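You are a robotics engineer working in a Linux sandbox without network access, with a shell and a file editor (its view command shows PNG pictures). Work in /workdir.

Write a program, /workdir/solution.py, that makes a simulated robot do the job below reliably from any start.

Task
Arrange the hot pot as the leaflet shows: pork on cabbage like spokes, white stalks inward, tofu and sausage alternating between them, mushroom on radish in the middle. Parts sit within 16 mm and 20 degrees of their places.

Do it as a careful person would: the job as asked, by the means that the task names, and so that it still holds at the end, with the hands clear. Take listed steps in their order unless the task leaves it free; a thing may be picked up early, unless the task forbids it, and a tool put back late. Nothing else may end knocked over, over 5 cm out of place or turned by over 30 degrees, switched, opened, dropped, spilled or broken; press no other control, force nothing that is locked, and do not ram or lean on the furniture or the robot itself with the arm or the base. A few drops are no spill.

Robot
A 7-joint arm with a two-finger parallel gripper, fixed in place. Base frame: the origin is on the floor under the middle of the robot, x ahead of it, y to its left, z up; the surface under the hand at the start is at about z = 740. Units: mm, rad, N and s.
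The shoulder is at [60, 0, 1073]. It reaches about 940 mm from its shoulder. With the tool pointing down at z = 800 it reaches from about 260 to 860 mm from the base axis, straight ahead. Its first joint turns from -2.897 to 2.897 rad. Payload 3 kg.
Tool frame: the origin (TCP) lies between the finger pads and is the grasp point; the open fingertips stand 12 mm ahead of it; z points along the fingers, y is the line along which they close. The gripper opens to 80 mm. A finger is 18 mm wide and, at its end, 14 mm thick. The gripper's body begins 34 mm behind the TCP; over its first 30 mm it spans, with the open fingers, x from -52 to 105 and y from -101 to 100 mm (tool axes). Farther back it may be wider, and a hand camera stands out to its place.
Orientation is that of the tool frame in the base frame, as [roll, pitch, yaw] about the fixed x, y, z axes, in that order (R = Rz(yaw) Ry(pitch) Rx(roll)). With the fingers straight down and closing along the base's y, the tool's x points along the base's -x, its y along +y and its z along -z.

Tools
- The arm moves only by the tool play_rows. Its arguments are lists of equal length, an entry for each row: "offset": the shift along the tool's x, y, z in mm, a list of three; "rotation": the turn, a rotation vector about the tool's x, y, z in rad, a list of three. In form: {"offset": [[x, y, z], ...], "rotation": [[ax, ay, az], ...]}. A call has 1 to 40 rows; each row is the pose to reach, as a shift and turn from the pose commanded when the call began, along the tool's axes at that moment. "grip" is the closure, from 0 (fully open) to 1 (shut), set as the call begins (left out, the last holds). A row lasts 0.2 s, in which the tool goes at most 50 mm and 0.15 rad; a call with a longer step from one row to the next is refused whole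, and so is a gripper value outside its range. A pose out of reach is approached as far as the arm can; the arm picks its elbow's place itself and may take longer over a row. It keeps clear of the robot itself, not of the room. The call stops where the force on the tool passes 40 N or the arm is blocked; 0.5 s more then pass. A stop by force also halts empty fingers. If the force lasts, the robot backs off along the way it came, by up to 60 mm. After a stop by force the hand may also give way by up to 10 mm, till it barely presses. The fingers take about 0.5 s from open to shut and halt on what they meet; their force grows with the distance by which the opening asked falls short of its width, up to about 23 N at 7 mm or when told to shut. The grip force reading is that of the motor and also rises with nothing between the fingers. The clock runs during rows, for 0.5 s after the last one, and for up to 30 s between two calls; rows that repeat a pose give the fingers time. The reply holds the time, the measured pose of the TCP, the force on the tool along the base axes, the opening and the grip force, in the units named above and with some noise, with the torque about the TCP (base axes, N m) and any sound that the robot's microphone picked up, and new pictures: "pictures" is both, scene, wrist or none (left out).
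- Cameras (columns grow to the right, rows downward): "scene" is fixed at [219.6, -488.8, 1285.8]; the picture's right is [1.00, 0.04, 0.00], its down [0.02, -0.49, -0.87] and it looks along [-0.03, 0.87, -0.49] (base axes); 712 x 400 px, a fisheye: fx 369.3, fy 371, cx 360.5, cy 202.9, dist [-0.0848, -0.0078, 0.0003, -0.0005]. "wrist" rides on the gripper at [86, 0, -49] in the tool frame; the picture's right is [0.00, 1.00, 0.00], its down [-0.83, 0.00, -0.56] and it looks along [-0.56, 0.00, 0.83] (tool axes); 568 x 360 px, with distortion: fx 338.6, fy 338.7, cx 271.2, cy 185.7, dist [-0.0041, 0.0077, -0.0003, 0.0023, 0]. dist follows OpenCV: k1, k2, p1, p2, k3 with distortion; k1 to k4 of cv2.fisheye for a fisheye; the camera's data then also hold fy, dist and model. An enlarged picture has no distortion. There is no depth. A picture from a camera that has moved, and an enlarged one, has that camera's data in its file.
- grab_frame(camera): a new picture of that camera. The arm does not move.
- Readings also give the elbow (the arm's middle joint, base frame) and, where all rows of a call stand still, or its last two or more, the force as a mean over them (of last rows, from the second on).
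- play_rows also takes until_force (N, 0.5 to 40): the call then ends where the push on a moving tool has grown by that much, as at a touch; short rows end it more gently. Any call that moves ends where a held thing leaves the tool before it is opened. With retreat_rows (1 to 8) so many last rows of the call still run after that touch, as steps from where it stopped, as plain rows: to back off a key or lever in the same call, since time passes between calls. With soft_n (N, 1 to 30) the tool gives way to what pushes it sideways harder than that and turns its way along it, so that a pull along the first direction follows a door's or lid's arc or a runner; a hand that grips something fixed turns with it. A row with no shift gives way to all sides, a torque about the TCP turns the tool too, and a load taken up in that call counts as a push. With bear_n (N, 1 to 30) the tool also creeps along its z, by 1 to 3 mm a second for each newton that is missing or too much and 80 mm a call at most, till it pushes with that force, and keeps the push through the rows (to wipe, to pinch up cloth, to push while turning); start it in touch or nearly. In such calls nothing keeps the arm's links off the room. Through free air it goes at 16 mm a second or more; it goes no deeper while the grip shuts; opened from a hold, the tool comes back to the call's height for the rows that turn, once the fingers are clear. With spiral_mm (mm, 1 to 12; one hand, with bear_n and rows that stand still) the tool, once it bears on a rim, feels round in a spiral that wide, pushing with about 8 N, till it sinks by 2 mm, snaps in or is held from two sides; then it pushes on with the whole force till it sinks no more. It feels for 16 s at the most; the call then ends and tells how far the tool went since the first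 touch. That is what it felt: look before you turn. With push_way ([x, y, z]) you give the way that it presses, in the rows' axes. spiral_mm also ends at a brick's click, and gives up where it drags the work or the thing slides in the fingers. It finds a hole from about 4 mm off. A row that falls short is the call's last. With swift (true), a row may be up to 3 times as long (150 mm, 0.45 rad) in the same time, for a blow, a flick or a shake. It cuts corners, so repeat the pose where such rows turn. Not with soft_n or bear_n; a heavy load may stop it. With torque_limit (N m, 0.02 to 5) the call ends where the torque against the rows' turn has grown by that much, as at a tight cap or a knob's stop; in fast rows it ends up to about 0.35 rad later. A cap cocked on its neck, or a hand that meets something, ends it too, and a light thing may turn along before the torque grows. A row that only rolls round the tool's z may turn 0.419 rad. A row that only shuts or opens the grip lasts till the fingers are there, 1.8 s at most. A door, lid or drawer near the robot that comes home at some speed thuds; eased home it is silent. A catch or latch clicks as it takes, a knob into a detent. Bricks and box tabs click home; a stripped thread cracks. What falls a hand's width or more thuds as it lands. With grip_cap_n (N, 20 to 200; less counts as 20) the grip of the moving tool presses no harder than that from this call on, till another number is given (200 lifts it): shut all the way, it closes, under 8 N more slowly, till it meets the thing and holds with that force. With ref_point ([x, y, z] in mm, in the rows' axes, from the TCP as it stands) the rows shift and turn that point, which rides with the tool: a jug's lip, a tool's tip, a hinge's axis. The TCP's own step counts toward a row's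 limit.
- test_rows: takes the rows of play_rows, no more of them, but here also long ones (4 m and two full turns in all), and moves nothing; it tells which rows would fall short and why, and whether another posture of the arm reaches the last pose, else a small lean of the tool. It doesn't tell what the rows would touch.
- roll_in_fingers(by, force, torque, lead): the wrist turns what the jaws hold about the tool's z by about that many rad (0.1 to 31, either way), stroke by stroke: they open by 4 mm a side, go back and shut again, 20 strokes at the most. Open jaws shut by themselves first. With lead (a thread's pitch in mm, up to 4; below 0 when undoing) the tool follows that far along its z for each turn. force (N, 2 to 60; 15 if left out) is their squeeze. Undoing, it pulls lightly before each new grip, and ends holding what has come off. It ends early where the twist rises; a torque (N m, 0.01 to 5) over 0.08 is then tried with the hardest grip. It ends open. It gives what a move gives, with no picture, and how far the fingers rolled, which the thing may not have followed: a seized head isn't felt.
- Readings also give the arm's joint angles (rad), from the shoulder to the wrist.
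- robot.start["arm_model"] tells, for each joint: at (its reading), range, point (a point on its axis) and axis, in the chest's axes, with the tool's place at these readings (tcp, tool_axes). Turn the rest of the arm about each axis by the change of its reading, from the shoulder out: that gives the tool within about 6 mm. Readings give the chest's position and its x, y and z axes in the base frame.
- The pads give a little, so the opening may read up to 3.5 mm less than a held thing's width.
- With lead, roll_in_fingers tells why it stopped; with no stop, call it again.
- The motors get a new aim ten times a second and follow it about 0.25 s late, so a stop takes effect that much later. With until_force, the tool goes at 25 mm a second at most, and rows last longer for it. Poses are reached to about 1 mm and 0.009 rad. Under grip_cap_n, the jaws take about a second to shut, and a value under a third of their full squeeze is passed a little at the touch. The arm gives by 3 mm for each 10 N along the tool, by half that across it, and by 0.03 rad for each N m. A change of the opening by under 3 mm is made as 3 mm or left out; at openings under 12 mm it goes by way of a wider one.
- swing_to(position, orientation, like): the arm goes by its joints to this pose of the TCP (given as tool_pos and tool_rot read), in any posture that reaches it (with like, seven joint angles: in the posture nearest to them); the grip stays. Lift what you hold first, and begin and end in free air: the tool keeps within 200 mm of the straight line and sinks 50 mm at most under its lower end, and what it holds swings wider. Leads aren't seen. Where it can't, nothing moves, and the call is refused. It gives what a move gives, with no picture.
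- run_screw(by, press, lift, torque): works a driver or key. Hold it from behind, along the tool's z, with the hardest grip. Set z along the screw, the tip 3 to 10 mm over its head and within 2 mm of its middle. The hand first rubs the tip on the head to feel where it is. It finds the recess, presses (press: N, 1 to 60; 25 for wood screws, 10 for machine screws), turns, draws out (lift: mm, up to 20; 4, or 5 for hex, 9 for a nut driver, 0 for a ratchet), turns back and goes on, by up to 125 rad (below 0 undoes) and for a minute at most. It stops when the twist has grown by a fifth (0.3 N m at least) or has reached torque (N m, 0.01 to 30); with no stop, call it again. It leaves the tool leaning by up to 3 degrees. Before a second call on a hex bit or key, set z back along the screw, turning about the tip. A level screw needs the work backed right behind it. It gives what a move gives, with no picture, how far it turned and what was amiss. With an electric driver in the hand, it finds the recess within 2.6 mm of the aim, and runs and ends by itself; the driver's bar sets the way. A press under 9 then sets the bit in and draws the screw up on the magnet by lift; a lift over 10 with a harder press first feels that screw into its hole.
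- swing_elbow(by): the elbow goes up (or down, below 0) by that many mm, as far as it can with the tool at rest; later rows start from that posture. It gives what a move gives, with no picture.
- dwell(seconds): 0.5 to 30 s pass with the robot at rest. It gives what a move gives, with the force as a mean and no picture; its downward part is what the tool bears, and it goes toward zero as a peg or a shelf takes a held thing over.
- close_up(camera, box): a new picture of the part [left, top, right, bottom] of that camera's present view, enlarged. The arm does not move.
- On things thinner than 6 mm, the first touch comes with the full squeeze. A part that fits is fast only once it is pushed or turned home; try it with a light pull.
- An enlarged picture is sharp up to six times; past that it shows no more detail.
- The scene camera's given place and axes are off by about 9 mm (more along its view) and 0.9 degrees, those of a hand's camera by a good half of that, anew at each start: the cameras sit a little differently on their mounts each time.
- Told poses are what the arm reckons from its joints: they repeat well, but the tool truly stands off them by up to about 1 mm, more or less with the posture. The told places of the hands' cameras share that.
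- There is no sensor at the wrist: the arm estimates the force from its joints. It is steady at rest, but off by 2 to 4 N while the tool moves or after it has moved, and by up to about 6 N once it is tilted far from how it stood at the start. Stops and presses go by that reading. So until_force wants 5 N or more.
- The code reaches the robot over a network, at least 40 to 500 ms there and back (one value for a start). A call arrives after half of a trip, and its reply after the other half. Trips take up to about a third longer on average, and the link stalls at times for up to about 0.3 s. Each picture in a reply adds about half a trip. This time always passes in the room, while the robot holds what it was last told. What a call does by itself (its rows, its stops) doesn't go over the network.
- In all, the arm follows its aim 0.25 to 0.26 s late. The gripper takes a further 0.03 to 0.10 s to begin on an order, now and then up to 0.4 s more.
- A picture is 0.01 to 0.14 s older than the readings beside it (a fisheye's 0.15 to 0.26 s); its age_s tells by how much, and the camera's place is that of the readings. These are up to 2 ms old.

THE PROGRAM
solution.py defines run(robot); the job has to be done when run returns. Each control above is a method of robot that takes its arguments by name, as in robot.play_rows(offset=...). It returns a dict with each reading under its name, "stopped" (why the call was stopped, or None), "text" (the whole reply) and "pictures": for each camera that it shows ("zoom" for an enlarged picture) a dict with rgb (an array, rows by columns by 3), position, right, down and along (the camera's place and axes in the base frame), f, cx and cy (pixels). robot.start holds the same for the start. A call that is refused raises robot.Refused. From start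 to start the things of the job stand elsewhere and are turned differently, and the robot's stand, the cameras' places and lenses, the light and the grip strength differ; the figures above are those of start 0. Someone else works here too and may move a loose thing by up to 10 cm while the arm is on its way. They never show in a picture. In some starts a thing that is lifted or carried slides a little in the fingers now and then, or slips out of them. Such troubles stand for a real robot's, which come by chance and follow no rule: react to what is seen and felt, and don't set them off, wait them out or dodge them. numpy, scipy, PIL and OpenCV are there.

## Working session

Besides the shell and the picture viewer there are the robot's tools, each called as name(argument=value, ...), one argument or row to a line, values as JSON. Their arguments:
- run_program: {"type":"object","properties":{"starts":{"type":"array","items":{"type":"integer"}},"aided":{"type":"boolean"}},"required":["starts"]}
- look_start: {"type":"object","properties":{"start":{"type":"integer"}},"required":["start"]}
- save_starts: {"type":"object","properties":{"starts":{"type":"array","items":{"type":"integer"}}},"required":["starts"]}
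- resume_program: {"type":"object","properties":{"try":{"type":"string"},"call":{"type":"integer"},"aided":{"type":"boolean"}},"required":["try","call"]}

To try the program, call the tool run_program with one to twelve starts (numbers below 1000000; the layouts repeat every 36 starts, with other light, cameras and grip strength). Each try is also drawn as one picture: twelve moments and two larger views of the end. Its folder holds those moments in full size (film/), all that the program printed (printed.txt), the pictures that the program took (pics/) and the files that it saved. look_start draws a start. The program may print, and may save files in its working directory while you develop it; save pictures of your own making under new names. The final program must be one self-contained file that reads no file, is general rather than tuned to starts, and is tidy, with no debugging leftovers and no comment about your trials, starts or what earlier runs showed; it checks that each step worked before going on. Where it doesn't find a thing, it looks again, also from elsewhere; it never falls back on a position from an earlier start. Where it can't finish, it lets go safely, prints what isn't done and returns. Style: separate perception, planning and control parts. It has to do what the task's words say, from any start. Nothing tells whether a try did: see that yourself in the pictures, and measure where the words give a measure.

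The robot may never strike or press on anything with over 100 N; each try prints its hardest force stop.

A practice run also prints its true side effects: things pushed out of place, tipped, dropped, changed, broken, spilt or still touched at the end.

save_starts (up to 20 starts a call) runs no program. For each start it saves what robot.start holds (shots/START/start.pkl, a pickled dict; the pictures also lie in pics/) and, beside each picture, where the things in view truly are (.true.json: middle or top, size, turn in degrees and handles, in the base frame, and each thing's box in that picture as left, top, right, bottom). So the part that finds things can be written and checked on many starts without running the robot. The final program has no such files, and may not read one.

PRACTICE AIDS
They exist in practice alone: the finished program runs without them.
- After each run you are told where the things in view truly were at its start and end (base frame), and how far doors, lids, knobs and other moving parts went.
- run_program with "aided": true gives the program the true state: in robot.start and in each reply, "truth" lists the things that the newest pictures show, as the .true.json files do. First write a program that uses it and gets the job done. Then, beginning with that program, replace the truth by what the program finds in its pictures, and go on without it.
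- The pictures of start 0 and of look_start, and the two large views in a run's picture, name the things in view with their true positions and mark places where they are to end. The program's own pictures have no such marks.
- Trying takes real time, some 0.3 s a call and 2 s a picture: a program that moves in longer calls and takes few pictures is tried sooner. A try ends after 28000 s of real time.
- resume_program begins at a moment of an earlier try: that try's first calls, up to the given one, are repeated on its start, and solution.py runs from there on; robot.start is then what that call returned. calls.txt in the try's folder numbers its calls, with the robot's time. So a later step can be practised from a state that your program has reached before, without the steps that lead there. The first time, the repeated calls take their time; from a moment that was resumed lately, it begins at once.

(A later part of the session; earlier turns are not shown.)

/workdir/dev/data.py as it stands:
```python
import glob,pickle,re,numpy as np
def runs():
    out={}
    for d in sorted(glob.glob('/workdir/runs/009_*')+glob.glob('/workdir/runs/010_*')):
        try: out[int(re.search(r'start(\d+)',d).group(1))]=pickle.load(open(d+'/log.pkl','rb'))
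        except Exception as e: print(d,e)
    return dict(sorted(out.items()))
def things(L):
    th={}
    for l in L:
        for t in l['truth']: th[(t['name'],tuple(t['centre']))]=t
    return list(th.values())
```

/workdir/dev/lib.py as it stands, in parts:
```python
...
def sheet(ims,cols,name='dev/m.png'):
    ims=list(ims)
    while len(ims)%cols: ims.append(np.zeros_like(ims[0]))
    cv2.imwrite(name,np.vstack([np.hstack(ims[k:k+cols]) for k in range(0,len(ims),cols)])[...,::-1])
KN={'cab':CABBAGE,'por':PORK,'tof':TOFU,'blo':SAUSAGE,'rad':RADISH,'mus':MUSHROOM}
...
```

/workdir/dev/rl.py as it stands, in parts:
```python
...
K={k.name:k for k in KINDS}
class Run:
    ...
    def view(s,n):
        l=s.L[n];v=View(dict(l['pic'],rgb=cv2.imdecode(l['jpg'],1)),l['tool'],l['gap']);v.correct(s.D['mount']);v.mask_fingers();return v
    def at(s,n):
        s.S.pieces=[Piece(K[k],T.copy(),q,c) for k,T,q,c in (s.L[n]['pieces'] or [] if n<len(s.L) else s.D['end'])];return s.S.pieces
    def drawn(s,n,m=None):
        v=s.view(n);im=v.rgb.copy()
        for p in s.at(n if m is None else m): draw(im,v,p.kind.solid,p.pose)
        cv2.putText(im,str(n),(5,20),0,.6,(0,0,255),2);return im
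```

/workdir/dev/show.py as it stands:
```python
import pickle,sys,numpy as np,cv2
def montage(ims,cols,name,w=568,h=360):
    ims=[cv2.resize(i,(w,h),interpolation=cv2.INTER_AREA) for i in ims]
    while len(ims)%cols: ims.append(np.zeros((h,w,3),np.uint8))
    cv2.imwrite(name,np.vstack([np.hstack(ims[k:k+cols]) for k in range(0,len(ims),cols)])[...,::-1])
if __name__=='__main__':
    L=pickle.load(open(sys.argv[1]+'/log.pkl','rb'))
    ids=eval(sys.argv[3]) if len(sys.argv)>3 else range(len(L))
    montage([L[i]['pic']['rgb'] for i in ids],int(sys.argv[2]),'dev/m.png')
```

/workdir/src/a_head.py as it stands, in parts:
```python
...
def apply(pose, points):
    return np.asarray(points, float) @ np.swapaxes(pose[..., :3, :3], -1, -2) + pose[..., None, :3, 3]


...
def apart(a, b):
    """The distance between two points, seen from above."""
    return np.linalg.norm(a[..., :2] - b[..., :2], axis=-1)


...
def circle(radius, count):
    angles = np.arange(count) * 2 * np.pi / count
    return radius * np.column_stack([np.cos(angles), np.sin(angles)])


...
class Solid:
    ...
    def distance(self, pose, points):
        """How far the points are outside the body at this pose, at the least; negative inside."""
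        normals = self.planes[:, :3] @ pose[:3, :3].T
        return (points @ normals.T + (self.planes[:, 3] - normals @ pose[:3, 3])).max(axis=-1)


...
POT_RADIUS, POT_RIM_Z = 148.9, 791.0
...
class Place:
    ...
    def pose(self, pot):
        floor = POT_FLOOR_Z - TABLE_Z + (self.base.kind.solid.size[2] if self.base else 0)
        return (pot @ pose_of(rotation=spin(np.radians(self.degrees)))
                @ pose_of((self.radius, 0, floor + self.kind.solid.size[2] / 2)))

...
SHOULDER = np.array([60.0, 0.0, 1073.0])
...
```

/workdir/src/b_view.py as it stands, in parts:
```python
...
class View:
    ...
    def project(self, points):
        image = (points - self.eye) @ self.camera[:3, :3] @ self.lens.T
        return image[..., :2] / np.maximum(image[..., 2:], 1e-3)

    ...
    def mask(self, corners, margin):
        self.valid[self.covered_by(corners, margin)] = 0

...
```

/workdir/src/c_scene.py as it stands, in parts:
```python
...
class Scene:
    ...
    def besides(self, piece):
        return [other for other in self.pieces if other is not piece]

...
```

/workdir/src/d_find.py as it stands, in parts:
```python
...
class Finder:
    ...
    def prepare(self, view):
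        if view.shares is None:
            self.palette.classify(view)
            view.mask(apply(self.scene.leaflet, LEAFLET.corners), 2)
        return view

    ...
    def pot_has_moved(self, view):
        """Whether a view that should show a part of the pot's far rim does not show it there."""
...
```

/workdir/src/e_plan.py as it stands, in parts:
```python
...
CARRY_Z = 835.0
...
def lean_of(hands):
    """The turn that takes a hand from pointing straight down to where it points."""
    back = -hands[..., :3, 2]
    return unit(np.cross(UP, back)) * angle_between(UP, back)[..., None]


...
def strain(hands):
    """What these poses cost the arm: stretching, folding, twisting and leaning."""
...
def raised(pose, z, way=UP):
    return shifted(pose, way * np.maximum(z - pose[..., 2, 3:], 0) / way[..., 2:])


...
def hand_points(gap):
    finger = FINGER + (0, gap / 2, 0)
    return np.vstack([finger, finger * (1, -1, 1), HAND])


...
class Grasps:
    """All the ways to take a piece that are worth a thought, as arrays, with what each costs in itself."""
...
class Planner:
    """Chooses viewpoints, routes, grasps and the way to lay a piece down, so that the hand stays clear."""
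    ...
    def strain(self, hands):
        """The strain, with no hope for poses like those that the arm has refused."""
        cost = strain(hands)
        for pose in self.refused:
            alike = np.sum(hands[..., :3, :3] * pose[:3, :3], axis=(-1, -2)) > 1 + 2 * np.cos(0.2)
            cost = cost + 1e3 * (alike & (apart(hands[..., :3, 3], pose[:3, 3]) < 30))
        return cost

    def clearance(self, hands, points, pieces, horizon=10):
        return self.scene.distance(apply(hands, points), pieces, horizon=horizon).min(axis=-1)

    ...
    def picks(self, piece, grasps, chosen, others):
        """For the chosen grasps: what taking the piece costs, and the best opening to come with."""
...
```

```bash
cd /workdir; cut -c1-260 runs/014_start6/log.txt | head -5; grep -n "tofu at\|SEARCH\|SETBACK\|no move\|ASIDE\|CLEAR\|END" runs/014_start6/log.txt | cut -c1-200 | head -90
```

```text
  44.3 bearings [ 1.7  4.3 -5.5] [-0.1  0.4 -0.3] [ 451.1 -242.3] -90.2 cab(449,128,760 y3 t0 q0.99) cab(457,54,760 y8 t0 q0.99) cab(442,202,760 y5 t0 q0.95) cab(340,116,760 y-2 t0 q0.86) cab(336,29,760 y102 t0 q0.86) cab(327,210,766 y-110 t21 q0.84) por(391,-
  69.3   elbow [0.052, -0.316, -0.559, 2.332, -0.199, 1.091, -0.625]
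  72.9 FILL radish in the middle try 0 call 27 cpu 22
  81.6   look [11, 12] *rad(580,71,761 y91 t0 q0.85)d2
  81.6   move g [0. 0. 6.] op 72 lean 0/0 tw 0.7/-1.8 to [ 451.1 -242.3  756. ] r 525
86: 590.6 FILL tofu at 30 degrees try 0 call 319 cpu 107
95: 645.8 FILL tofu at 150 degrees try 0 call 349 cpu 118
103: 694.9 FILL tofu at 270 degrees try 0 call 377 cpu 126
105: 706.2   no move tof(499,-721,756 y5 t89 q0.97) play 7.5 0.2
106: 711.3 FILL tofu at 270 degrees try 1 call 385 cpu 128
108: 719.3   no move tof(500,-720,756 y-175 t90 q0.89) play 7.5 0.2
109: 719.3   no move tof(500,-720,756 y-175 t90 q0.89) play 10 0.5
110: 719.3   no move tof(500,-720,756 y-175 t90 q0.89) play 10 0.1
111: 719.3 FILL tofu at 270 degrees try 2 call 391 cpu 130
113: 726.6   no move tof(500,-720,756 y-175 t89 q0.92) play 7.5 0.2
114: 726.6   no move tof(500,-720,756 y-175 t89 q0.92) play 10 0.5
115: 726.6   no move tof(500,-720,756 y-175 t89 q0.92) play 10 0.1
116: 726.6 FILL tofu at 270 degrees try 3 call 397 cpu 132
118: 734.9   no move tof(500,-720,756 y4 t90 q0.90) play 7.5 0.2
119: 734.9   no move tof(500,-720,756 y4 t90 q0.90) play 10 0.5
120: 734.9   no move tof(500,-720,756 y4 t90 q0.90) play 10 0.1
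121: 734.9 FILL tofu at 270 degrees try 4 call 403 cpu 135
123: 742.3   no move tof(500,-720,756 y5 t90 q0.90) play 7.5 0.2
124: 742.3   no move tof(500,-720,756 y5 t90 q0.90) play 10 0.5
125: 742.3   no move tof(500,-720,756 y5 t90 q0.90) play 10 0.1
126: 742.3 SEARCH ['tofu']
140: 973.7 FILL tofu at 270 degrees try 5 call 503 cpu 238
142: 993.3   no move tof(500,-720,756 y-175 t90 q0.88) play 7.5 0.2
143: 993.3   no move tof(500,-720,756 y-175 t90 q0.88) play 10 0.5
144: 993.3   no move tof(500,-720,756 y-175 t90 q0.88) play 10 0.1
145: 993.3 FILL tofu at 270 degrees try 6 call 510 cpu 239
147:1000.4   no move tof(500,-720,756 y-175 t89 q0.93) play 7.5 0.2
148:1000.4 FILL tofu at 270 degrees try 7 call 516 cpu 240
150:1007.7   no move tof(500,-720,756 y-175 t89 q0.94) play 7.5 0.2
151:1007.7 FILL tofu at 270 degrees try 8 call 522 cpu 241
153:1013.9   no move tof(500,-720,756 y-175 t89 q0.90) play 7.5 0.2
154:1013.9 FILL tofu at 270 degrees try 9 call 528 cpu 242
156:1020.1   no move tof(500,-720,756 y-176 t89 q0.91) play 7.5 0.2
157:1020.1 FILL tofu at 270 degrees try 10 call 534 cpu 243
159:1026.5   no move tof(500,-720,756 y5 t89 q0.88) play 7.5 0.2
160:1026.5 FILL tofu at 270 degrees try 11 call 540 cpu 244
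162:1032.7   no move tof(500,-721,756 y-175 t89 q0.90) play 7.5 0.2
225:1357.9 SEARCH ['tofu']
238:1586.5 FILL tofu at 30 degrees try 1 call 845 cpu 392
241:1632.6 END cpu 403 cab(526,-199,756 y29 t4 q0.89) cab(525,-286,756 y-33 t6 q1.01) cab(377,-199,754 y150 t0 q1.00) cab(453,-155,754 y88 t0 q0.87) cab(451,-329,754 y-89 t0 q0.79) cab(377,-285,754 y-
```

```bash
cd /workdir; grep -n "FILL\|SEARCH\|SETBACK\|no move\|ASIDE\|CLEAR\|END\|BRING\|IN HAND\|bearings" runs/014_start8/log.txt | cut -c1-170 | head -120
```

```text
1:  42.5 bearings [ 1.  -2.5 10.1] [-0.2  0.2 -0.1] [ 435.4 -142.7] -89.7 cab(280,323,757 y170 t15 q1.00) cab(446,126,760 y-0 t0 q1.00) cab(289,230,760 y-16 t0 q0.98) cab
2:  42.5 SEARCH ['pork']
5:  87.0 FILL radish in the middle try 0 call 38 cpu 29
12: 130.4 SETBACK watch_pot the pot has moved
13: 174.7 bearings [ 1.  -2.6 10.1] [-0.2  0.2 -0.2] [ 435.4 -142.6] -89.6 cab(280,323,757 y170 t15 q1.00) cab(446,126,760 y-0 t0 q1.00) cab(289,230,760 y-16 t0 q0.98) ca
14: 174.7 FILL cabbage at 0 degrees try 0 call 93 cpu 46
23: 236.9 SEARCH ['pork']
32: 357.6 FILL cabbage at 60 degrees try 0 call 170 cpu 112
37: 384.3   IN HAND 55 [-2.8 -0.3  4. ] 9.5
41: 398.6 FILL cabbage at 120 degrees try 0 call 200 cpu 118
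49: 440.6 FILL cabbage at 180 degrees try 0 call 227 cpu 126
54: 476.8   IN HAND 67 [-6.3  0.4  0. ] 9.7
58: 491.5 FILL cabbage at 240 degrees try 0 call 257 cpu 138
66: 537.8 FILL cabbage at 300 degrees try 0 call 284 cpu 144
72: 570.9   IN HAND 79 None 0.1
74: 572.1 SETBACK check_load the cabbage has slipped out
76: 580.7 SEARCH ['cabbage']
78: 644.4 bearings [ 1.  -2.5 10.2] [-0.2  0.2 -0.2] [ 435.4 -142.8] -89.7 cab(436,-59,754 y89 t0 q1.07) cab(361,-99,754 y150 t0 q0.94) cab(511,-99,754 y31 t0 q1.02) cab(
79: 644.4 FILL cabbage at 300 degrees try 1 call 343 cpu 174
81: 666.6   no move cab(294,-19,748 y-151 t0 q0.86) play 7.5 0.2
82: 673.0 FILL cabbage at 300 degrees try 2 call 352 cpu 176
84: 682.5   no move cab(294,-20,748 y-152 t0 q0.83) play 7.5 0.2
85: 682.5   no move cab(294,-20,748 y-152 t0 q0.83) play 10 0.5
86: 682.5 FILL cabbage at 300 degrees try 3 call 359 cpu 179
88: 693.8   no move cab(294,-19,748 y-151 t0 q0.87) play 7.5 0.2
89: 693.8   no move cab(294,-19,748 y-151 t0 q0.87) play 10 0.5
90: 693.8 FILL cabbage at 300 degrees try 4 call 366 cpu 183
92: 705.1   no move cab(294,-19,748 y-151 t0 q0.87) play 7.5 0.2
93: 705.1   no move cab(294,-19,748 y-151 t0 q0.87) play 10 0.5
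94: 705.1 FILL cabbage at 300 degrees try 5 call 373 cpu 186
96: 716.5   no move cab(294,-19,748 y-152 t0 q0.83) play 7.5 0.2
97: 716.5 FILL cabbage at 300 degrees try 6 call 380 cpu 189
99: 727.1   no move cab(294,-19,748 y-151 t0 q0.86) play 7.5 0.2
100: 727.1 FILL cabbage at 300 degrees try 7 call 387 cpu 192
102: 737.5   no move cab(294,-19,748 y-151 t0 q0.87) play 7.5 0.2
103: 737.5 FILL cabbage at 300 degrees try 8 call 394 cpu 194
105: 748.0   no move cab(294,-19,748 y-151 t0 q0.85) play 7.5 0.2
106: 748.0 FILL cabbage at 300 degrees try 9 call 401 cpu 197
108: 758.7   no move cab(294,-20,748 y-151 t0 q0.85) play 7.5 0.2
109: 758.7 FILL cabbage at 300 degrees try 10 call 408 cpu 199
111: 769.1   no move cab(294,-20,748 y-151 t0 q0.84) play 7.5 0.2
112: 769.1 FILL cabbage at 300 degrees try 11 call 415 cpu 202
114: 780.1   no move cab(294,-19,748 y-150 t0 q0.87) play 7.5 0.2
115: 780.1 FILL sausage at 90 degrees try 0 call 422 cpu 205
123: 832.9 FILL sausage at 210 degrees try 0 call 451 cpu 217
128: 864.4   IN HAND 126 [-1.1  1.1  6.7] 8.0
133: 881.8 FILL sausage at 330 degrees try 0 call 482 cpu 228
143: 944.1 FILL tofu at 30 degrees try 0 call 515 cpu 236
150: 987.5 SETBACK watch_pot the pot has moved
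151:1031.6 bearings [ 0.8 -2.6  9.7] [-0.2  0.2 -0.1] [ 435.4 -142.8] -89.7 cab(436,-59,754 y89 t0 q1.07) cab(361,-99,754 y150 t0 q0.94) cab(511,-99,754 y31 t0 q1.02) cab
152:1031.6 FILL tofu at 150 degrees try 0 call 569 cpu 250
160:1080.5 FILL tofu at 270 degrees try 0 call 596 cpu 256
169:1131.0 FILL mushroom in the middle try 0 call 626 cpu 260
177:1171.1 FILL pork at 0 degrees try 0 call 653 cpu 267
186:1215.5 FILL pork at 60 degrees try 0 call 681 cpu 277
196:1266.6 FILL pork at 120 degrees try 0 call 712 cpu 282
202:1292.4   IN HAND 185 None 0.1
204:1293.5 SETBACK check_load the pork has slipped out
207:1309.5 FILL pork at 120 degrees try 1 call 738 cpu 288
216:1351.6 FILL pork at 180 degrees try 0 call 767 cpu 294
225:1407.2 FILL pork at 240 degrees try 0 call 799 cpu 302
235:1442.5   IN HAND 203 [-4.1 -0.5  3.8] 2.6
240:1465.1 SEARCH ['cabbage']
249:1579.7 FILL tofu at 30 degrees try 1 call 886 cpu 365
252:1610.0 END cpu 377 cab(435,-59,754 y89 t0 q0.97) cab(361,-99,754 y150 t0 q0.94) cab(511,-98,754 y31 t0 q0.91) cab(512,-185,754 y-30 t0 q1.05) por(509,-183,768 y-30 t0
```

```bash
cd /workdir; cat dev/rl.py dev/lib.py dev/p1.py; ls runs/014_start6 runs/014_start6/film | head -40
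```

```text
from lib import *
K={k.name:k for k in KINDS}
class Run:
    def __init__(s,d):
        d=sorted(glob.glob('/workdir/runs/'+d))[-1];s.d=d;s.D=D=pickle.load(open(d+'/log.pkl','rb'));s.L=D['views']
        s.P=Palette.__new__(Palette);s.P.__dict__=D['palette'];s.S=Scene(D['scene']['pot'],{});s.S.__dict__.update(D['scene']);s.F=Finder(s.S,s.P)
    def view(s,n):
        l=s.L[n];v=View(dict(l['pic'],rgb=cv2.imdecode(l['jpg'],1)),l['tool'],l['gap']);v.correct(s.D['mount']);v.mask_fingers();return v
    def at(s,n):
        s.S.pieces=[Piece(K[k],T.copy(),q,c) for k,T,q,c in (s.L[n]['pieces'] or [] if n<len(s.L) else s.D['end'])];return s.S.pieces
    def drawn(s,n,m=None):
        v=s.view(n);im=v.rgb.copy()
        for p in s.at(n if m is None else m): draw(im,v,p.kind.solid,p.pose)
        cv2.putText(im,str(n),(5,20),0,.6,(0,0,255),2);return im
import glob,sys,pickle,time,os
sys.path.insert(0,'/workdir/dev')
for f in sorted(glob.glob('/workdir/src/*.py')): exec(compile(open(f).read(),f,'exec'),globals())
from data import runs,things
from show import montage
np.set_printoptions(suppress=True,precision=2,linewidth=200)
def draw(im,v,solid,T,col=(255,0,0),k=1,off=(0,0)):
    eye=np.linalg.inv(T)[:3]@np.r_[v.eye,1];f=solid.planes@np.r_[eye,1]>0;a,b=f[solid.sides.T]
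    for m,s in zip(solid.middles[(a!=b)|(a&solid.sharp)],solid.spans[(a!=b)|(a&solid.sharp)]):
        q=(v.project(apply(T,[m-s/2,m+s/2]))-off+.5)*k-.5
        if abs(q).max()<5000: cv2.line(im,tuple((q[0]*16).astype(int)),tuple((q[1]*16).astype(int)),col,1,cv2.LINE_AA,4)
    return im
def crop(v,solid,T,size=200,extra=()):
    c=v.project(T[:3,3]);h=max(10,int(solid.radius*1.5*v.lens[0,0]/np.linalg.norm(T[:3,3]-v.eye)));k=size/2/h;o=c-h
    im=cv2.warpAffine(v.rgb,np.array([[k,0,(.5-o[0])*k-.5],[0,k,(.5-o[1])*k-.5]]),(size,size),flags=cv2.INTER_CUBIC)
    for E in extra: draw(im,v,solid,E,(0,0,255),k,o)
    return draw(im,v,solid,T,(255,0,0),k,o)
def sheet(ims,cols,name='dev/m.png'):
    ims=list(ims)
    while len(ims)%cols: ims.append(np.zeros_like(ims[0]))
    cv2.imwrite(name,np.vstack([np.hstack(ims[k:k+cols]) for k in range(0,len(ims),cols)])[...,::-1])
KN={'cab':CABBAGE,'por':PORK,'tof':TOFU,'blo':SAUSAGE,'rad':RADISH,'mus':MUSHROOM}
def load(starts=None):
    SC=pickle.load(open('/workdir/dev/scenes.pkl','rb'))
    for s,L in runs().items():
        if starts and s not in starts: continue
        m,pd,sd=SC[s];P=Palette.__new__(Palette);P.__dict__=pd;S=Scene(sd['pot'],{});S.__dict__.update(sd)
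        V=[View(l['pic'],tool_pose(l),80) for l in L[:-1]]
        for v in V: v.correct(m);v.mask_fingers()
        yield s,L,V,P,S
from lib import *
from multiprocessing import Pool
FO=pickle.load(open('dev/found.pkl','rb'));K={k.name:k for k in KINDS}
def scene(s,L,S):
    ps=[Piece(K[n],T,q) for n,T,q in FO[s] if q>K[n].least and S.inside_counter(T[:3,3])>3];S.pieces=ps
    for p in ps:
        c=[t for t in things(L) if KN.get(t['name'][:3]) is p.kind and np.linalg.norm(p.centre-t['centre'])<20]
        if c and c[0]['tilt']<3: p.pose=pose_of(c[0]['centre'],spin(np.radians(c[0]['yaw'])))
        elif c: p.pose[:3,3]=c[0]['centre']
    return ps
def job(s0):
  for s,L,V,P,S in load([s0]):
    ps=scene(s,L,S);PL=Planner(S);done=[];out=[];t0=time.time()
    for place in PLACES:
        c=[p for p in ps if p.kind is place.kind and p not in done]
        if not c: continue
        p=min(c,key=lambda p:apart(p.centre,S.pot[:3,3]));done.append(p)
        for stage in(0,1,0):
            goal=PL.goal_aside(p) if stage else PL.goal_at(place,None);oth=[q for q in ps if q is not p];t1=time.time()
            m=next((m for m in itertools.islice(PL.moves(p,goal),12) if PL.finish(p.kind,m,goal,oth)),None)
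            if m is None: out.append(f'  {place} stage{stage} NONE tilt {np.degrees(p.tilt):.0f} r {apart(p.centre,SHOULDER):.0f} {time.time()-t1:.1f}s');continue
            T=m.put@np.linalg.inv(m.grasp);d=np.degrees
            if VERB or stage or d(np.linalg.norm(lean_of(m.pick)))>25:
              out.append(f'  {place} st{stage} tilt {d(p.tilt):.0f} r {apart(p.centre,SHOULDER):.0f} | g {m.grasp[:3,3].round(0)} grip {m.grips[0]} op {m.opening:.0f} lean {d(np.linalg.norm(lean_of(m.pick))):.0f} room {PL.room(m.pick,hand_points(m.opening),oth):.1f} tw {twist_of(m.pick):.1f} | lean {d(np.linalg.norm(lean_of(m.put))):.0f} off {apart(T[:3,3],goal.poses[0][:3,3]):.1f} tilt {d(angle_between(T[:3,2],UP)):.0f} room {PL.room(m.put,hand_points(m.release),oth):.1f} tw {twist_of(m.put):.1f} {time.time()-t1:.1f}s')
            p.pose=pose_of([*T[:2,3],goal.poses[0][2,3]],spin(heading(T)))
            if not stage: break
        else: p.pose=place.pose(S.pot)
    return f'{s} n={len(ps)} {time.time()-t0:.0f}s\n'+'\n'.join(out)
ST=eval(sys.argv[1]) if len(sys.argv)>1 else list(FO);VERB=len(ST)<3
if __name__=='__main__':
  with Pool(2) as pool:
    for o in pool.imap(job,ST): print(o,flush=True)
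runs/014_start6:
calls.txt
film
film.png
log.pkl
log.txt
pics
printed.txt
solution.py

runs/014_start6/film:
00_0s.png
01_66s.png
02_107s.png
03_176s.png
04_251s.png
05_387s.png
06_533s.png
07_787s.png
08_924s.png
09_1139s.png
10_1332s.png
11_1633s.png
```

```bash
cd /workdir; export OMP_NUM_THREADS=1 OPENBLAS_NUM_THREADS=1; sed -n 103,108p runs/014_start6/log.txt | cut -c1-200;  sed -n 79,84p runs/014_start8/log.txt | cut -c1-200
cat > dev/q1.py <<'E'
from rl import *
d,n,kind,pt=sys.argv[1],int(sys.argv[2]),K[sys.argv[3]],np.array(eval(sys.argv[4]),float)
R=Run(d);ps=R.at(n);S=R.S
p=min([p for p in ps if p.kind is kind],key=lambda p:apart(p.centre,pt));oth=S.besides(p);PL=Planner(S)
print('piece',p.pose.round(2),'pot frame',apply(np.linalg.inv(S.pot),[p.centre]),'r',apart(p.centre,SHOULDER))
for b in S.boards: print('board frame',apply(np.linalg.inv(b),[p.centre]))
G=Grasps(p);picks=p.pose@G.hands;hov=raised(picks,CARRY_Z,G.way)
print('n',len(picks),'own ok',(G.cost<1e3).sum(),'strain ok',((G.cost<1e3)&(strain(picks)<1e3)).sum(),((G.cost<1e3)&(strain(picks)<1e3)&(strain(hov)<1e3)).sum())
ok=np.nonzero((G.cost+strain(picks)+strain(hov))<1e3)[0]
ex,op=PL.picks(p,G,ok,oth);print('clear',np.isfinite(ex).sum())
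cl=PL.clearance(picks[ok],hand_points(G.width.min()+7),oth+[p]);print('best clear',np.sort(cl)[-5:])
for k in ok[np.argsort(-cl)[:5]]:
    pts=apply(picks[k],hand_points(G.width[k]+7));dd=S.distance(pts,oth+[p]);print(G.hands[k][:3,3],np.degrees(lean_of(picks[k])),'cost',G.cost[k].round(1),strain(picks[k]).round(1),'worst pt',hand_points(G.width[k]+7)[dd.argmin()],pts[dd.argmin()])
sheet([R.drawn(n-2,n),R.drawn(n-1,n)],2)
E
python3 dev/q1.py 014_start6 $(sed -n 104p runs/014_start6/log.txt | sed 's/.*, \([0-9]*\)\].*/\1/' | awk '{print $1+1}') tofu "[499,-720,756]"; cp dev/m.png dev/m1.png;  python3 dev/q1.py 014_start8 $(sed -n 80p runs/014_start8/log.txt | sed 's/.*, \([0-9]*\)\].*/\1/' | awk '{print $1+1}') cabbage "[294,-19,748]"; python3 -c "
import cv2,numpy as np;cv2.imwrite('dev/m.png',np.vstack([cv2.imread('dev/m1.png'),cv2.imread('dev/m.png')]))"
```

```text
 694.9 FILL tofu at 270 degrees try 0 call 377 cpu 126
 706.2   look [83, 84] *tof(499,-721,756 y5 t89 q0.97)d0
 706.2   no move tof(499,-721,756 y5 t89 q0.97) play 7.5 0.2
 711.3 FILL tofu at 270 degrees try 1 call 385 cpu 128
 719.3   look [85, 86] *tof(500,-720,756 y-175 t90 q0.89)d1
 719.3   no move tof(500,-720,756 y-175 t90 q0.89) play 7.5 0.2
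 644.4 FILL cabbage at 300 degrees try 1 call 343 cpu 174
 666.6   look [95, 96] *cab(294,-19,748 y-151 t0 q0.86)d0
 666.6   no move cab(294,-19,748 y-151 t0 q0.86) play 7.5 0.2
 673.0 FILL cabbage at 300 degrees try 2 call 352 cpu 176
 682.5   look [97, 98] *cab(294,-20,748 y-152 t0 q0.83)d0
 682.5   no move cab(294,-20,748 y-152 t0 q0.83) play 7.5 0.2
piece [[   1.     -0.01    0.09  499.37]
 [   0.09    0.02   -1.   -720.59]
 [   0.      1.      0.03  756.02]
 [   0.      0.      0.      1.  ]] pot frame [[478.39  46.17  16.02]] r 843.9768872807222
board frame [[849.63 -15.97  10.02]]
board frame [[148.08  56.25  10.02]]
n 3900 own ok 1950 strain ok 0 0
clear 0
piece [[ -0.87   0.49   0.   294.09]
 [ -0.49  -0.87   0.   -19.49]
 [  0.     0.     1.   748.  ]
 [  0.     0.     0.     1.  ]] pot frame [[-124.16 -140.58    8.  ]] r 234.90399940190736
board frame [[ 223.64 -129.17    2.  ]]
board frame [[-446.4  -140.93    2.  ]]
n 3250 own ok 1942 strain ok 455 455
clear 0
best clear [-0.5  -0.35 -0.35 -0.34 -0.34]
[10.25 -0.3  11.37] [  8.38 -29.8    0.  ] cost 12.9 22.4 worst pt [ 8.   39.25 12.  ] [266.18   7.48 739.66]
[19.25 -0.3  11.37] [  8.38 -29.8    0.  ] cost 15.3 24.4 worst pt [ 8.   39.25 12.  ] [258.33   3.08 739.66]
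[ 9.65 -0.34 10.64] [  0.53 -16.95   0.  ] cost 7.3 29.4 worst pt [ 8.   39.25 12.  ] [263.42   6.09 739.65]
[18.65 -0.34 10.64] [  0.53 -16.95   0.  ] cost 9.7 31.9 worst pt [ 8.   39.25 12.  ] [255.56   1.69 739.65]
[19.25 -0.    6.89] [ 14.66 -26.17   0.  ] cost 5.0 26.3 worst pt [ 20.   -95.06 -34.  ] [ 293.81 -128.6   774.34]Traceback (most recent call last):
  File "/workdir/dev/q1.py", line 11, in <module>
    cl=PL.clearance(picks[ok],hand_points(G.width.min()+7),oth+[p]);print('best clear',np.sort(cl)[-5:])
  File "/workdir/src/e_plan.py", line 161, in clearance
    return self.scene.distance(apply(hands, points), pieces, horizon=horizon).min(axis=-1)
           ~~~~~~~~~~~~~~~~~~~^^^^^^^^^^^^^^^^^^^^^^^^^^^^^^^^^^^^^^^^^^^^^^^
  File "/workdir/src/c_scene.py", line 83, in distance
    low, high = flat.min(axis=0) - horizon, flat.max(axis=0) + horizon
                ~~~~~~~~^^^^^^^^
    return umr_minimum(a, axis, None, out, keepdims, initial, where)
ValueError: zero-size array to reduction operation minimum which has no identity
```

View /workdir/dev/m.png

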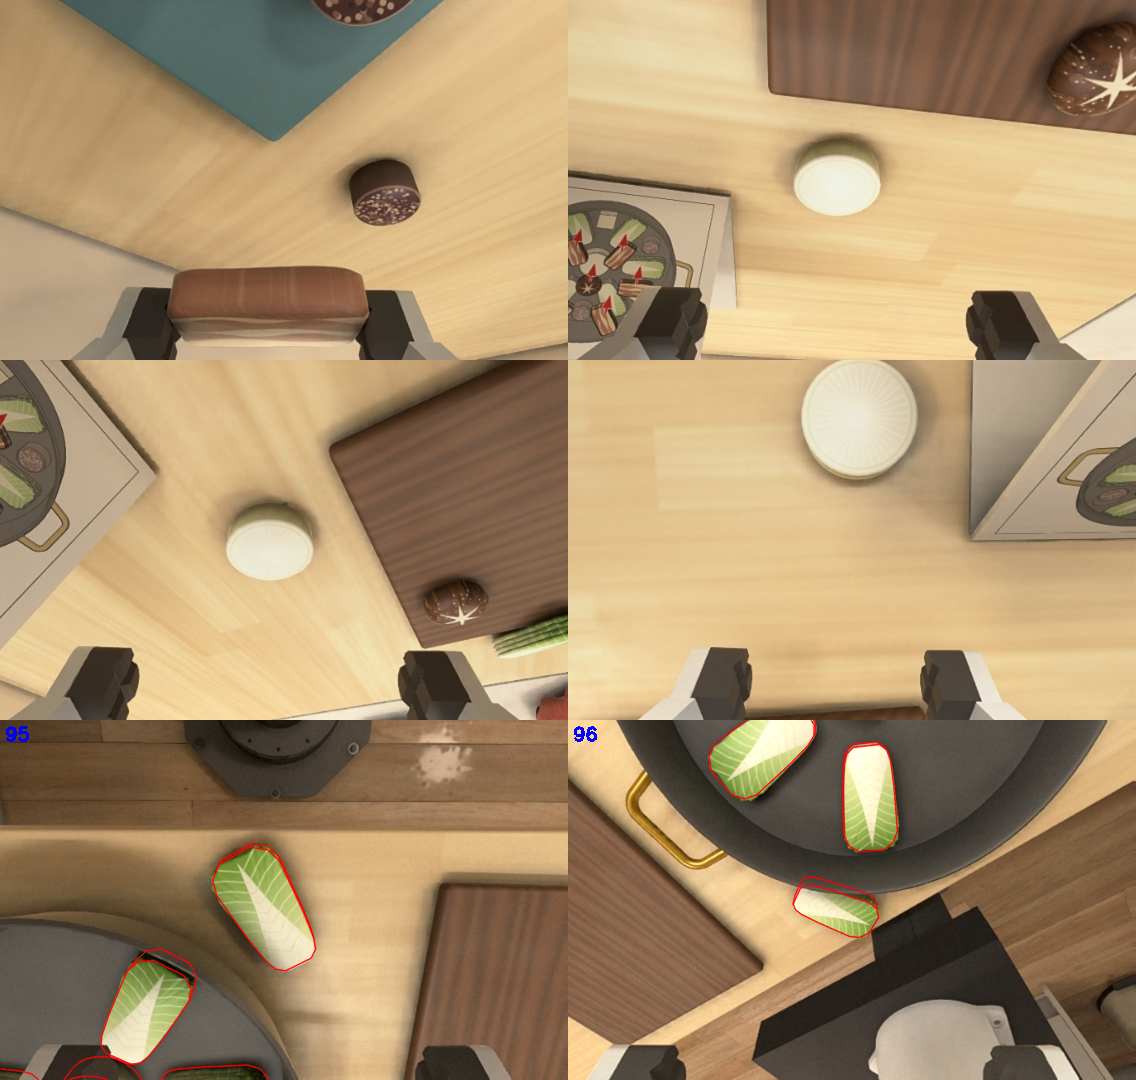

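```bash
cd /workdir; export OMP_NUM_THREADS=1 OPENBLAS_NUM_THREADS=1; for s in 1 2 7 19; do echo == $s; grep -A2 -B1 "SETBACK" runs/014_start$s/log.txt | grep -v "fingers\|down\|^--" | cut -c1-190; grep -c "no move" runs/014_start$s/log.txt; done
cat > dev/e1.py <<'E'
from rl import *
for d in sys.argv[1:]:
    R=Run(d);last={}
    for l in R.L:
        for t in l['truth'] or []: last[t['name']]=t
    print(d,[ (k,v) for k,v in last.items() if k.startswith('tofu')][:1] if d==sys.argv[1] else '')
    print([(k,v.get('tilt')) for k,v in last.items() if k[:3] in KN])
E
python3 dev/e1.py 014_start19 014_start6
```

```text
== 1
 668.4 SETBACK watch_pieces a piece of cabbage has moved
 668.4   BRING BACK
 730.1   test_rows no: row 7 (row 7: joint 6 at its end (1 is at the shoulder); short by 11.0 mm and 0.0 rad; another posture of the arm reaches the last pose)
 737.8 SETBACK watch_pieces a piece of cabbage has moved
 737.8   BRING BACK
1125.7 SETBACK check_load the pork has slipped out
1133.0   look [145, 146] *por(714,15,758 y-48 t0 q0.81)d8
1133.0 FILL pork at 300 degrees try 1 call 650 cpu 241
0
== 2
 459.3 SETBACK check_load the sausage has slipped out
 466.2   look [63, 64] *sau(758,242,762 y-24 t0 q0.86)d2
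 466.2 FILL sausage at 210 degrees try 1 call 268 cpu 90
0
== 7
 103.4   look [14, 15] +rad(480,726,749 y162 t0 q0.95) -rad(477,643,749 y19 t0 q0.89)
 103.4 FILL radish in the middle try 1 call 47 cpu 29
0
== 19
 224.1 SETBACK check_load the cabbage has slipped out
 231.8   look [33, 34] *cab(251,592,760 y43 t0 q1.07)d43
 231.8 FILL cabbage at 120 degrees try 1 call 129 cpu 53
 514.5   move ASIDE g [-0.3 -2.5 -1.5] op 48 lean 1/1 tw -0.2/0.4 to [248.2 493.5 769.3] r 790
 528.4 SETBACK watch_pieces a piece of pork has moved
 535.9   look [76, 77] *por(855,102,758 y-51 t0 q0.82)d1
 535.9 FILL sausage at 330 degrees try 2 call 319 cpu 114
 549.2   move ASIDE g [-1.  -2.3 -1.5] op 48 lean 1/1 tw -0.2/1.5 to [248.2 493.5 769.4] r 790
 561.9 SETBACK watch_pieces a piece of pork has moved
 569.9   look [81, 82] *por(856,102,758 y-54 t0 q0.74)d1
 569.9 FILL sausage at 330 degrees try 3 call 335 cpu 127
 656.0 SETBACK watch_pot the pot has moved
 656.0   BRING BACK
 774.3   IN HAND 111 None 8.3
 774.3 SETBACK watch_pot the pot has moved
 774.3   BRING BACK
 774.3   STOPPED stopped in row 7: the held thing left the tool; the commanded pose is now the measured one [-0.5, -0.1, -1.1]
 778.2 SETBACK check_load the sausage has slipped out
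 823.2 bearings [-1.2 -1.6  0.1] [ 0.2 -0.  -0.1] [468.5 348.6] -47.3 cab(410,413,754 y132 t0 q1.01) cab(526,285,754 y-48 t0 q1.04) cab(442,265,754 y-107 t0 q1.04) cab(383,330,754 y-168 t0 q
 844.0   look [124, 125] -sau(213,494,770 y123 t30 q0.49)
 914.6 SETBACK check_load the tofu has slipped out
 920.9   look [136, 137] *tof(651,218,764 y41 t0 q0.96)d3
 920.9 FILL tofu at 30 degrees try 1 call 527 cpu 207
9
014_start19 [('tofu cube', {'name': 'tofu cube', 'centre': [564.0, 318.0, 758.0], 'size': [32.0, 32.0, 24.0], 'yaw': -18.0, 'tilt': 0, 'foot_top_z': [746.0, 770.0]})]
[('cabbage stack', 0), ('pork slice', 0), ('tofu cube', 0), ('blood sausage slice', 0)]
014_start6 
[('cabbage stack', 0), ('pork slice', 0), ('tofu cube', 90), ('blood sausage slice', 0)]
```

```bash
cd /workdir; cat dev/data.py | head -40
```

```text
import glob,pickle,re,numpy as np
def runs():
    out={}
    for d in sorted(glob.glob('/workdir/runs/009_*')+glob.glob('/workdir/runs/010_*')):
        try: out[int(re.search(r'start(\d+)',d).group(1))]=pickle.load(open(d+'/log.pkl','rb'))
        except Exception as e: print(d,e)
    return dict(sorted(out.items()))
def things(L):
    th={}
    for l in L:
        for t in l['truth']: th[(t['name'],tuple(t['centre']))]=t
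    return list(th.values())
```

```bash
cd /workdir; export OMP_NUM_THREADS=1 OPENBLAS_NUM_THREADS=1; grep -n "" runs/014_start19/log.txt | sed -n '60,150p' | grep -v "fingers" | cut -c1-210
cat > dev/e1.py <<'E'
from rl import *
for d in sys.argv[1:]:
    R=Run(d);seen={}
    for n,l in enumerate(R.L):
        for t in l['truth'] or []:
            if t['name'][:3] in('tof','blo') and apart(np.array(t['centre']),R.S.pot[:3,3])<140 and t['centre'][2]<765: seen[t['name'][:3],tuple(np.round(np.array(t['centre'][:2])/10))]=t['tilt']
    print(d,seen)
E
python3 dev/e1.py 014_start19 011_start3
```

```text
60: 353.1   look [51, 52] *cab(383,330,754 y-168 t0 q1.07)d2
61: 353.1 FILL cabbage at 300 degrees try 0 call 210 cpu 73
62: 361.7   look [53, 54] *cab(251,591,760 y44 t0 q1.08)d1
63: 361.7   move g [0. 0. 7.] op 58 lean 0/0 tw 1.9/-0.1 to [442.7 265.5 755. ] r 621
64: 370.3   down [-0.  -0.1 -0.8] F [-1.0, -0.2, -0.3] grip 57.6 0.1 q3 0.9
66: 384.4   down [ 0.2 -0.1  0.6] F [-0.4, 0.6, -0.6] grip 37.0 10.9 q3 0.4
68: 393.1   look [57, 58] *cab(442,265,754 y-107 t0 q1.04)d2
69: 397.4   elbow [1.087, -0.049, -0.375, 2.1, -0.023, 1.079, -0.77]
70: 400.8 FILL sausage at 90 degrees try 0 call 241 cpu 77
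71: 408.4   look [59, 60] *sau(789,257,750 y-85 t0 q0.83)d1
72: 408.4   move g [-0.2 -0.3  9.5] op 48 lean 8/9 tw 0.0/0.8 to [540.7 415.1 757.3] r 773
73: 424.0   down [ 0.1 -0.4 -0.8] F [0.7, 0.1, -0.2] grip 48.0 0.0 q3 -0.4
75: 435.3   down [0.5 0.6 0.3] F [-0.5, 0.0, -0.8] grip 31.5 13.6 q3 -0.1
77: 444.3   look [63, 64] *sau(541,417,756 y-11 t0 q0.99)d1
78: 444.3 FILL sausage at 210 degrees try 0 call 268 cpu 86
79: 453.8   look [65, 66] *sau(857,214,750 y70 t0 q0.92)d0
80: 453.8   move g [-4.   2.3 14.2] op 48 lean 15/15 tw -0.3/0.2 to [371.8 377.7 758.1] r 821
81: 466.3   down [-0.5 -0.1  0.5] F [-1.5, -1.0, -0.8] grip 47.7 0.0 q3 -0.3
83: 477.9   down [0.5 0.2 1.9] F [-0.9, -0.3, 3.6] grip 30.6 8.4 q3 0.2
85: 487.8   look [69, 70] *sau(371,380,756 y-161 t0 q0.92)d3
86: 487.8 FILL sausage at 330 degrees try 0 call 295 cpu 95
87: 499.5   look [71, 72] *sau(829,185,757 y138 t93 q0.71)d1
88: 499.5   no move sau(829,185,757 y138 t93 q0.71) play 7.5 0.2
89: 505.5 FILL sausage at 330 degrees try 1 call 303 cpu 99
90: 514.5   look [73, 74] ~por(855,103,758 y-53 t0 q0.87)d3 *sau(829,186,756 y-41 t89 q0.77)d1
91: 514.5   no move sau(829,186,756 y-41 t89 q0.77) play 7.5 0.2
92: 514.5   no move sau(829,186,756 y-41 t89 q0.77) play 10 0.5
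93: 514.5   move ASIDE g [-0.3 -2.5 -1.5] op 48 lean 1/1 tw -0.2/0.4 to [248.2 493.5 769.3] r 790
94: 528.4 SETBACK watch_pieces a piece of pork has moved
95: 535.9   look [76, 77] *por(855,102,758 y-51 t0 q0.82)d1
96: 535.9 FILL sausage at 330 degrees try 2 call 319 cpu 114
97: 549.2   look [78, 79] *sau(829,186,757 y-40 t89 q0.76)d0
98: 549.2   no move sau(829,186,757 y-40 t89 q0.76) play 7.5 0.2
99: 549.2   no move sau(829,186,757 y-40 t89 q0.76) play 10 0.5
100: 549.2   move ASIDE g [-1.  -2.3 -1.5] op 48 lean 1/1 tw -0.2/1.5 to [248.2 493.5 769.4] r 790
101: 561.9 SETBACK watch_pieces a piece of pork has moved
102: 569.9   look [81, 82] *por(856,102,758 y-54 t0 q0.74)d1
103: 569.9 FILL sausage at 330 degrees try 3 call 335 cpu 127
104: 578.1   look [83, 84] *sau(829,186,757 y-40 t81 q0.73)d0
105: 578.1   no move sau(829,186,757 y-40 t81 q0.73) play 7.5 0.2
106: 578.1   no move sau(829,186,757 y-40 t81 q0.73) play 10 0.5
107: 578.1   move ASIDE g [-0.3 -2.5 -1.5] op 48 lean 9/9 tw -0.2/1.0 to [248.1 493.6 770.4] r 790
108: 590.9   down [ 0.1 -0.9 -0. ] F [-0.3, 0.5, -0.4] grip 47.7 0.0 q3 -0.1
110: 603.7   down [ 0.6 -0.  -0.4] F [-1.2, 0.3, -1.1] grip 30.8 8.1 q3 0.4
112: 612.5   look [87, 88] *sau(246,494,769 y79 t90 q0.55)d3
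113: 612.5 FILL sausage at 330 degrees try 4 call 362 cpu 134
114: 619.7   look [89, 90] *sau(247,494,769 y79 t91 q0.55)d1
115: 619.7   no move sau(247,494,769 y79 t91 q0.55) play 7.5 0.2
116: 626.6 FILL sausage at 330 degrees try 5 call 370 cpu 138
117: 634.0   look [91, 92] *sau(246,495,769 y81 t90 q0.65)d1
118: 634.0   move g [-3.  -4.9 14.6] op 48 lean 45/34 tw 1.0/0.5 to [495.8 242.3 760. ] r 526
119: 646.8   down [ 0.1 -0.4 -0. ] F [0.2, 0.5, -1.9] grip 48.0 0.1 q3 0.2
121: 656.0 SETBACK watch_pot the pot has moved
122: 656.0   BRING BACK
123: 664.9   down [-0.2  0.3 -0.1] F [-0.9, 0.7, -2.1] grip 30.8 7.3 q3 0.4
125: 713.5 bearings [-1.1 -1.6  0.2] [ 0.2 -0.  -0.2] [468.6 348.5] -46.9 cab(410,413,754 y132 t0 q1.01) cab(526,285,754 y-48 t0 q1.04) cab(442,265,754 y-107 t0 q1.04) cab(383,330,754 y-168 t0 q1.07) cab(554,36
126: 735.0   look [106, 107] *sau(246,495,768 y-99 t87 q0.49)d1
127: 735.0 FILL sausage at 330 degrees try 6 call 424 cpu 160
128: 741.9   look [108, 109] *sau(246,495,768 y-99 t88 q0.49)d1
129: 741.9   no move sau(246,495,768 y-99 t88 q0.49) play 7.5 0.2
130: 741.9   move ASIDE g [-0.2  1.8  4.6] op 48 lean 43/30 tw 1.0/-2.0 to [203.1 495.2 766.9] r 528
131: 764.4   down [0.4 0.1 0.6] F [-0.8, 1.0, 0.0] grip 47.7 0.1 q3 0.3
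133: 774.3   IN HAND 111 None 8.3
134: 774.3 SETBACK watch_pot the pot has moved
135: 774.3   BRING BACK
136: 774.3   STOPPED stopped in row 7: the held thing left the tool; the commanded pose is now the measured one [-0.5, -0.1, -1.1]
137: 777.1   IN HAND 112 None 0.1
139: 778.2 SETBACK check_load the sausage has slipped out
140: 823.2 bearings [-1.2 -1.6  0.1] [ 0.2 -0.  -0.1] [468.5 348.6] -47.3 cab(410,413,754 y132 t0 q1.01) cab(526,285,754 y-48 t0 q1.04) cab(442,265,754 y-107 t0 q1.04) cab(383,330,754 y-168 t0 q1.07) cab(554,36
141: 844.0   look [124, 125] -sau(213,494,770 y123 t30 q0.49)
142: 844.0 FILL sausage at 330 degrees try 7 call 478 cpu 189
143: 852.4   look [126, 127] *sau(210,467,762 y-8 t0 q0.59)d0
144: 852.4   move g [-0.2  0.3  9.5] op 48 lean 8/9 tw -1.7/-1.1 to [489.8 252.9 757.3] r 491
145: 864.0   down [-0.2 -0.3  0.1] F [0.9, 1.9, 0.2] grip 47.7 0.0 q3 -0.3
147: 875.4   down [-0.4  0.   0. ] F [0.4, 0.7, 0.3] grip 31.7 12.8 q3 -0.4
149: 884.9   look [130, 131] *sau(490,253,756 y-28 t0 q0.96)d1
150: 884.9 FILL tofu at 30 degrees try 0 call 505 cpu 198
014_start19 {('blo', (np.float64(37.0), np.float64(38.0))): 0, ('blo', (np.float64(49.0), np.float64(25.0))): 0, ('tof', (np.float64(56.0), np.float64(32.0))): 0, ('tof', (np.float64(45.0), np.float64(45.0))): 0, ('tof', (np.float64(40.0), np.float64(28.0))): 0}
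011_start3 {('blo', (np.float64(55.0), np.float64(-9.0))): 0, ('blo', (np.float64(40.0), np.float64(-0.0))): 0, ('tof', (np.float64(50.0), np.float64(-18.0))): 0, ('tof', (np.float64(51.0), np.float64(0.0))): 0, ('tof', (np.float64(35.0), np.float64(-9.0))): 0}
```

```bash
cd /workdir; export OMP_NUM_THREADS=1 OPENBLAS_NUM_THREADS=1; cat > dev/q2.py <<'E'
from rl import *
ims=[]
for d in sorted(glob.glob('runs/014_*')):
    R=Run(d.split('/')[1])
    for n,l in enumerate(R.L):
        if l['by'] in('check_load','look','carry') and l['pieces']:
            v=R.view(n);ps=R.at(n)
            if l['by']=='check_load': 
                k,g,put=l['move'];R.F.prepare(v);v.mask(apply(v.tool@np.linalg.inv(g),K[k].solid.corners),10)
            if l['by']!='carry' and R.F.pot_has_moved(v):
                print(d,n,l['by'],'pot');im=R.drawn(n);im[v.valid==0]//=2
                for q in v.project(np.column_stack([R.S.pot[:2,3]+circle(POT_RADIUS,120),np.full(120,791)])): cv2.circle(im,tuple(q.clip(-1e4,1e4).astype(int)),1,(0,255,0))
                ims.append(im)
sheet(ims,3)
E
python3 dev/q2.py; grep -B6 "cabbage has moved" runs/014_start1/log.txt | cut -c1-150
```

```text
runs/014_start19 94 check_load pot
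runs/014_start19 111 check_load pot
runs/014_start8 20 look pot
 636.8   look [81, 82] *tof(396,453,758 y-75 t0 q1.09)d2
 636.8 FILL tofu at 270 degrees try 0 call 352 cpu 157
 648.8   look [83, 84] *tof(802,92,759 y64 t36 q1.08)d0
 648.8   move g [ 0.   5.2 12.9] op 47 lean 6/24 tw -1.4/-0.8 to [346.2 280.5 761.2] r 750
 659.6   down [-0.5  0.  -0.1] F [0.4, 0.2, -0.7] grip 46.8 0.0 q3 0.1
 660.6   fingers 29.0 -> 31.1 8.1N
 668.4 SETBACK watch_pieces a piece of cabbage has moved
--
 704.6 FILL tofu at 270 degrees try 1 call 389 cpu 168
 716.5   look [91, 92] *tof(802,91,758 y64 t34 q0.90)d2
 716.5   move g [ 0.   5.2 12.9] op 47 lean 4/25 tw -1.4/-0.8 to [345.5 280.9 760.8] r 750
 727.5   down [-0.3  0.7  0.2] F [0.9, 2.8, -0.4] grip 46.8 0.2 q3 -0.7
 728.5   fingers 29.0 -> 31.1 9.8N
 730.1   test_rows no: row 7 (row 7: joint 6 at its end (1 is at the shoulder); short by 11.0 mm and 0.0 rad; another posture of the arm reaches the l
 737.8 SETBACK watch_pieces a piece of cabbage has moved
```

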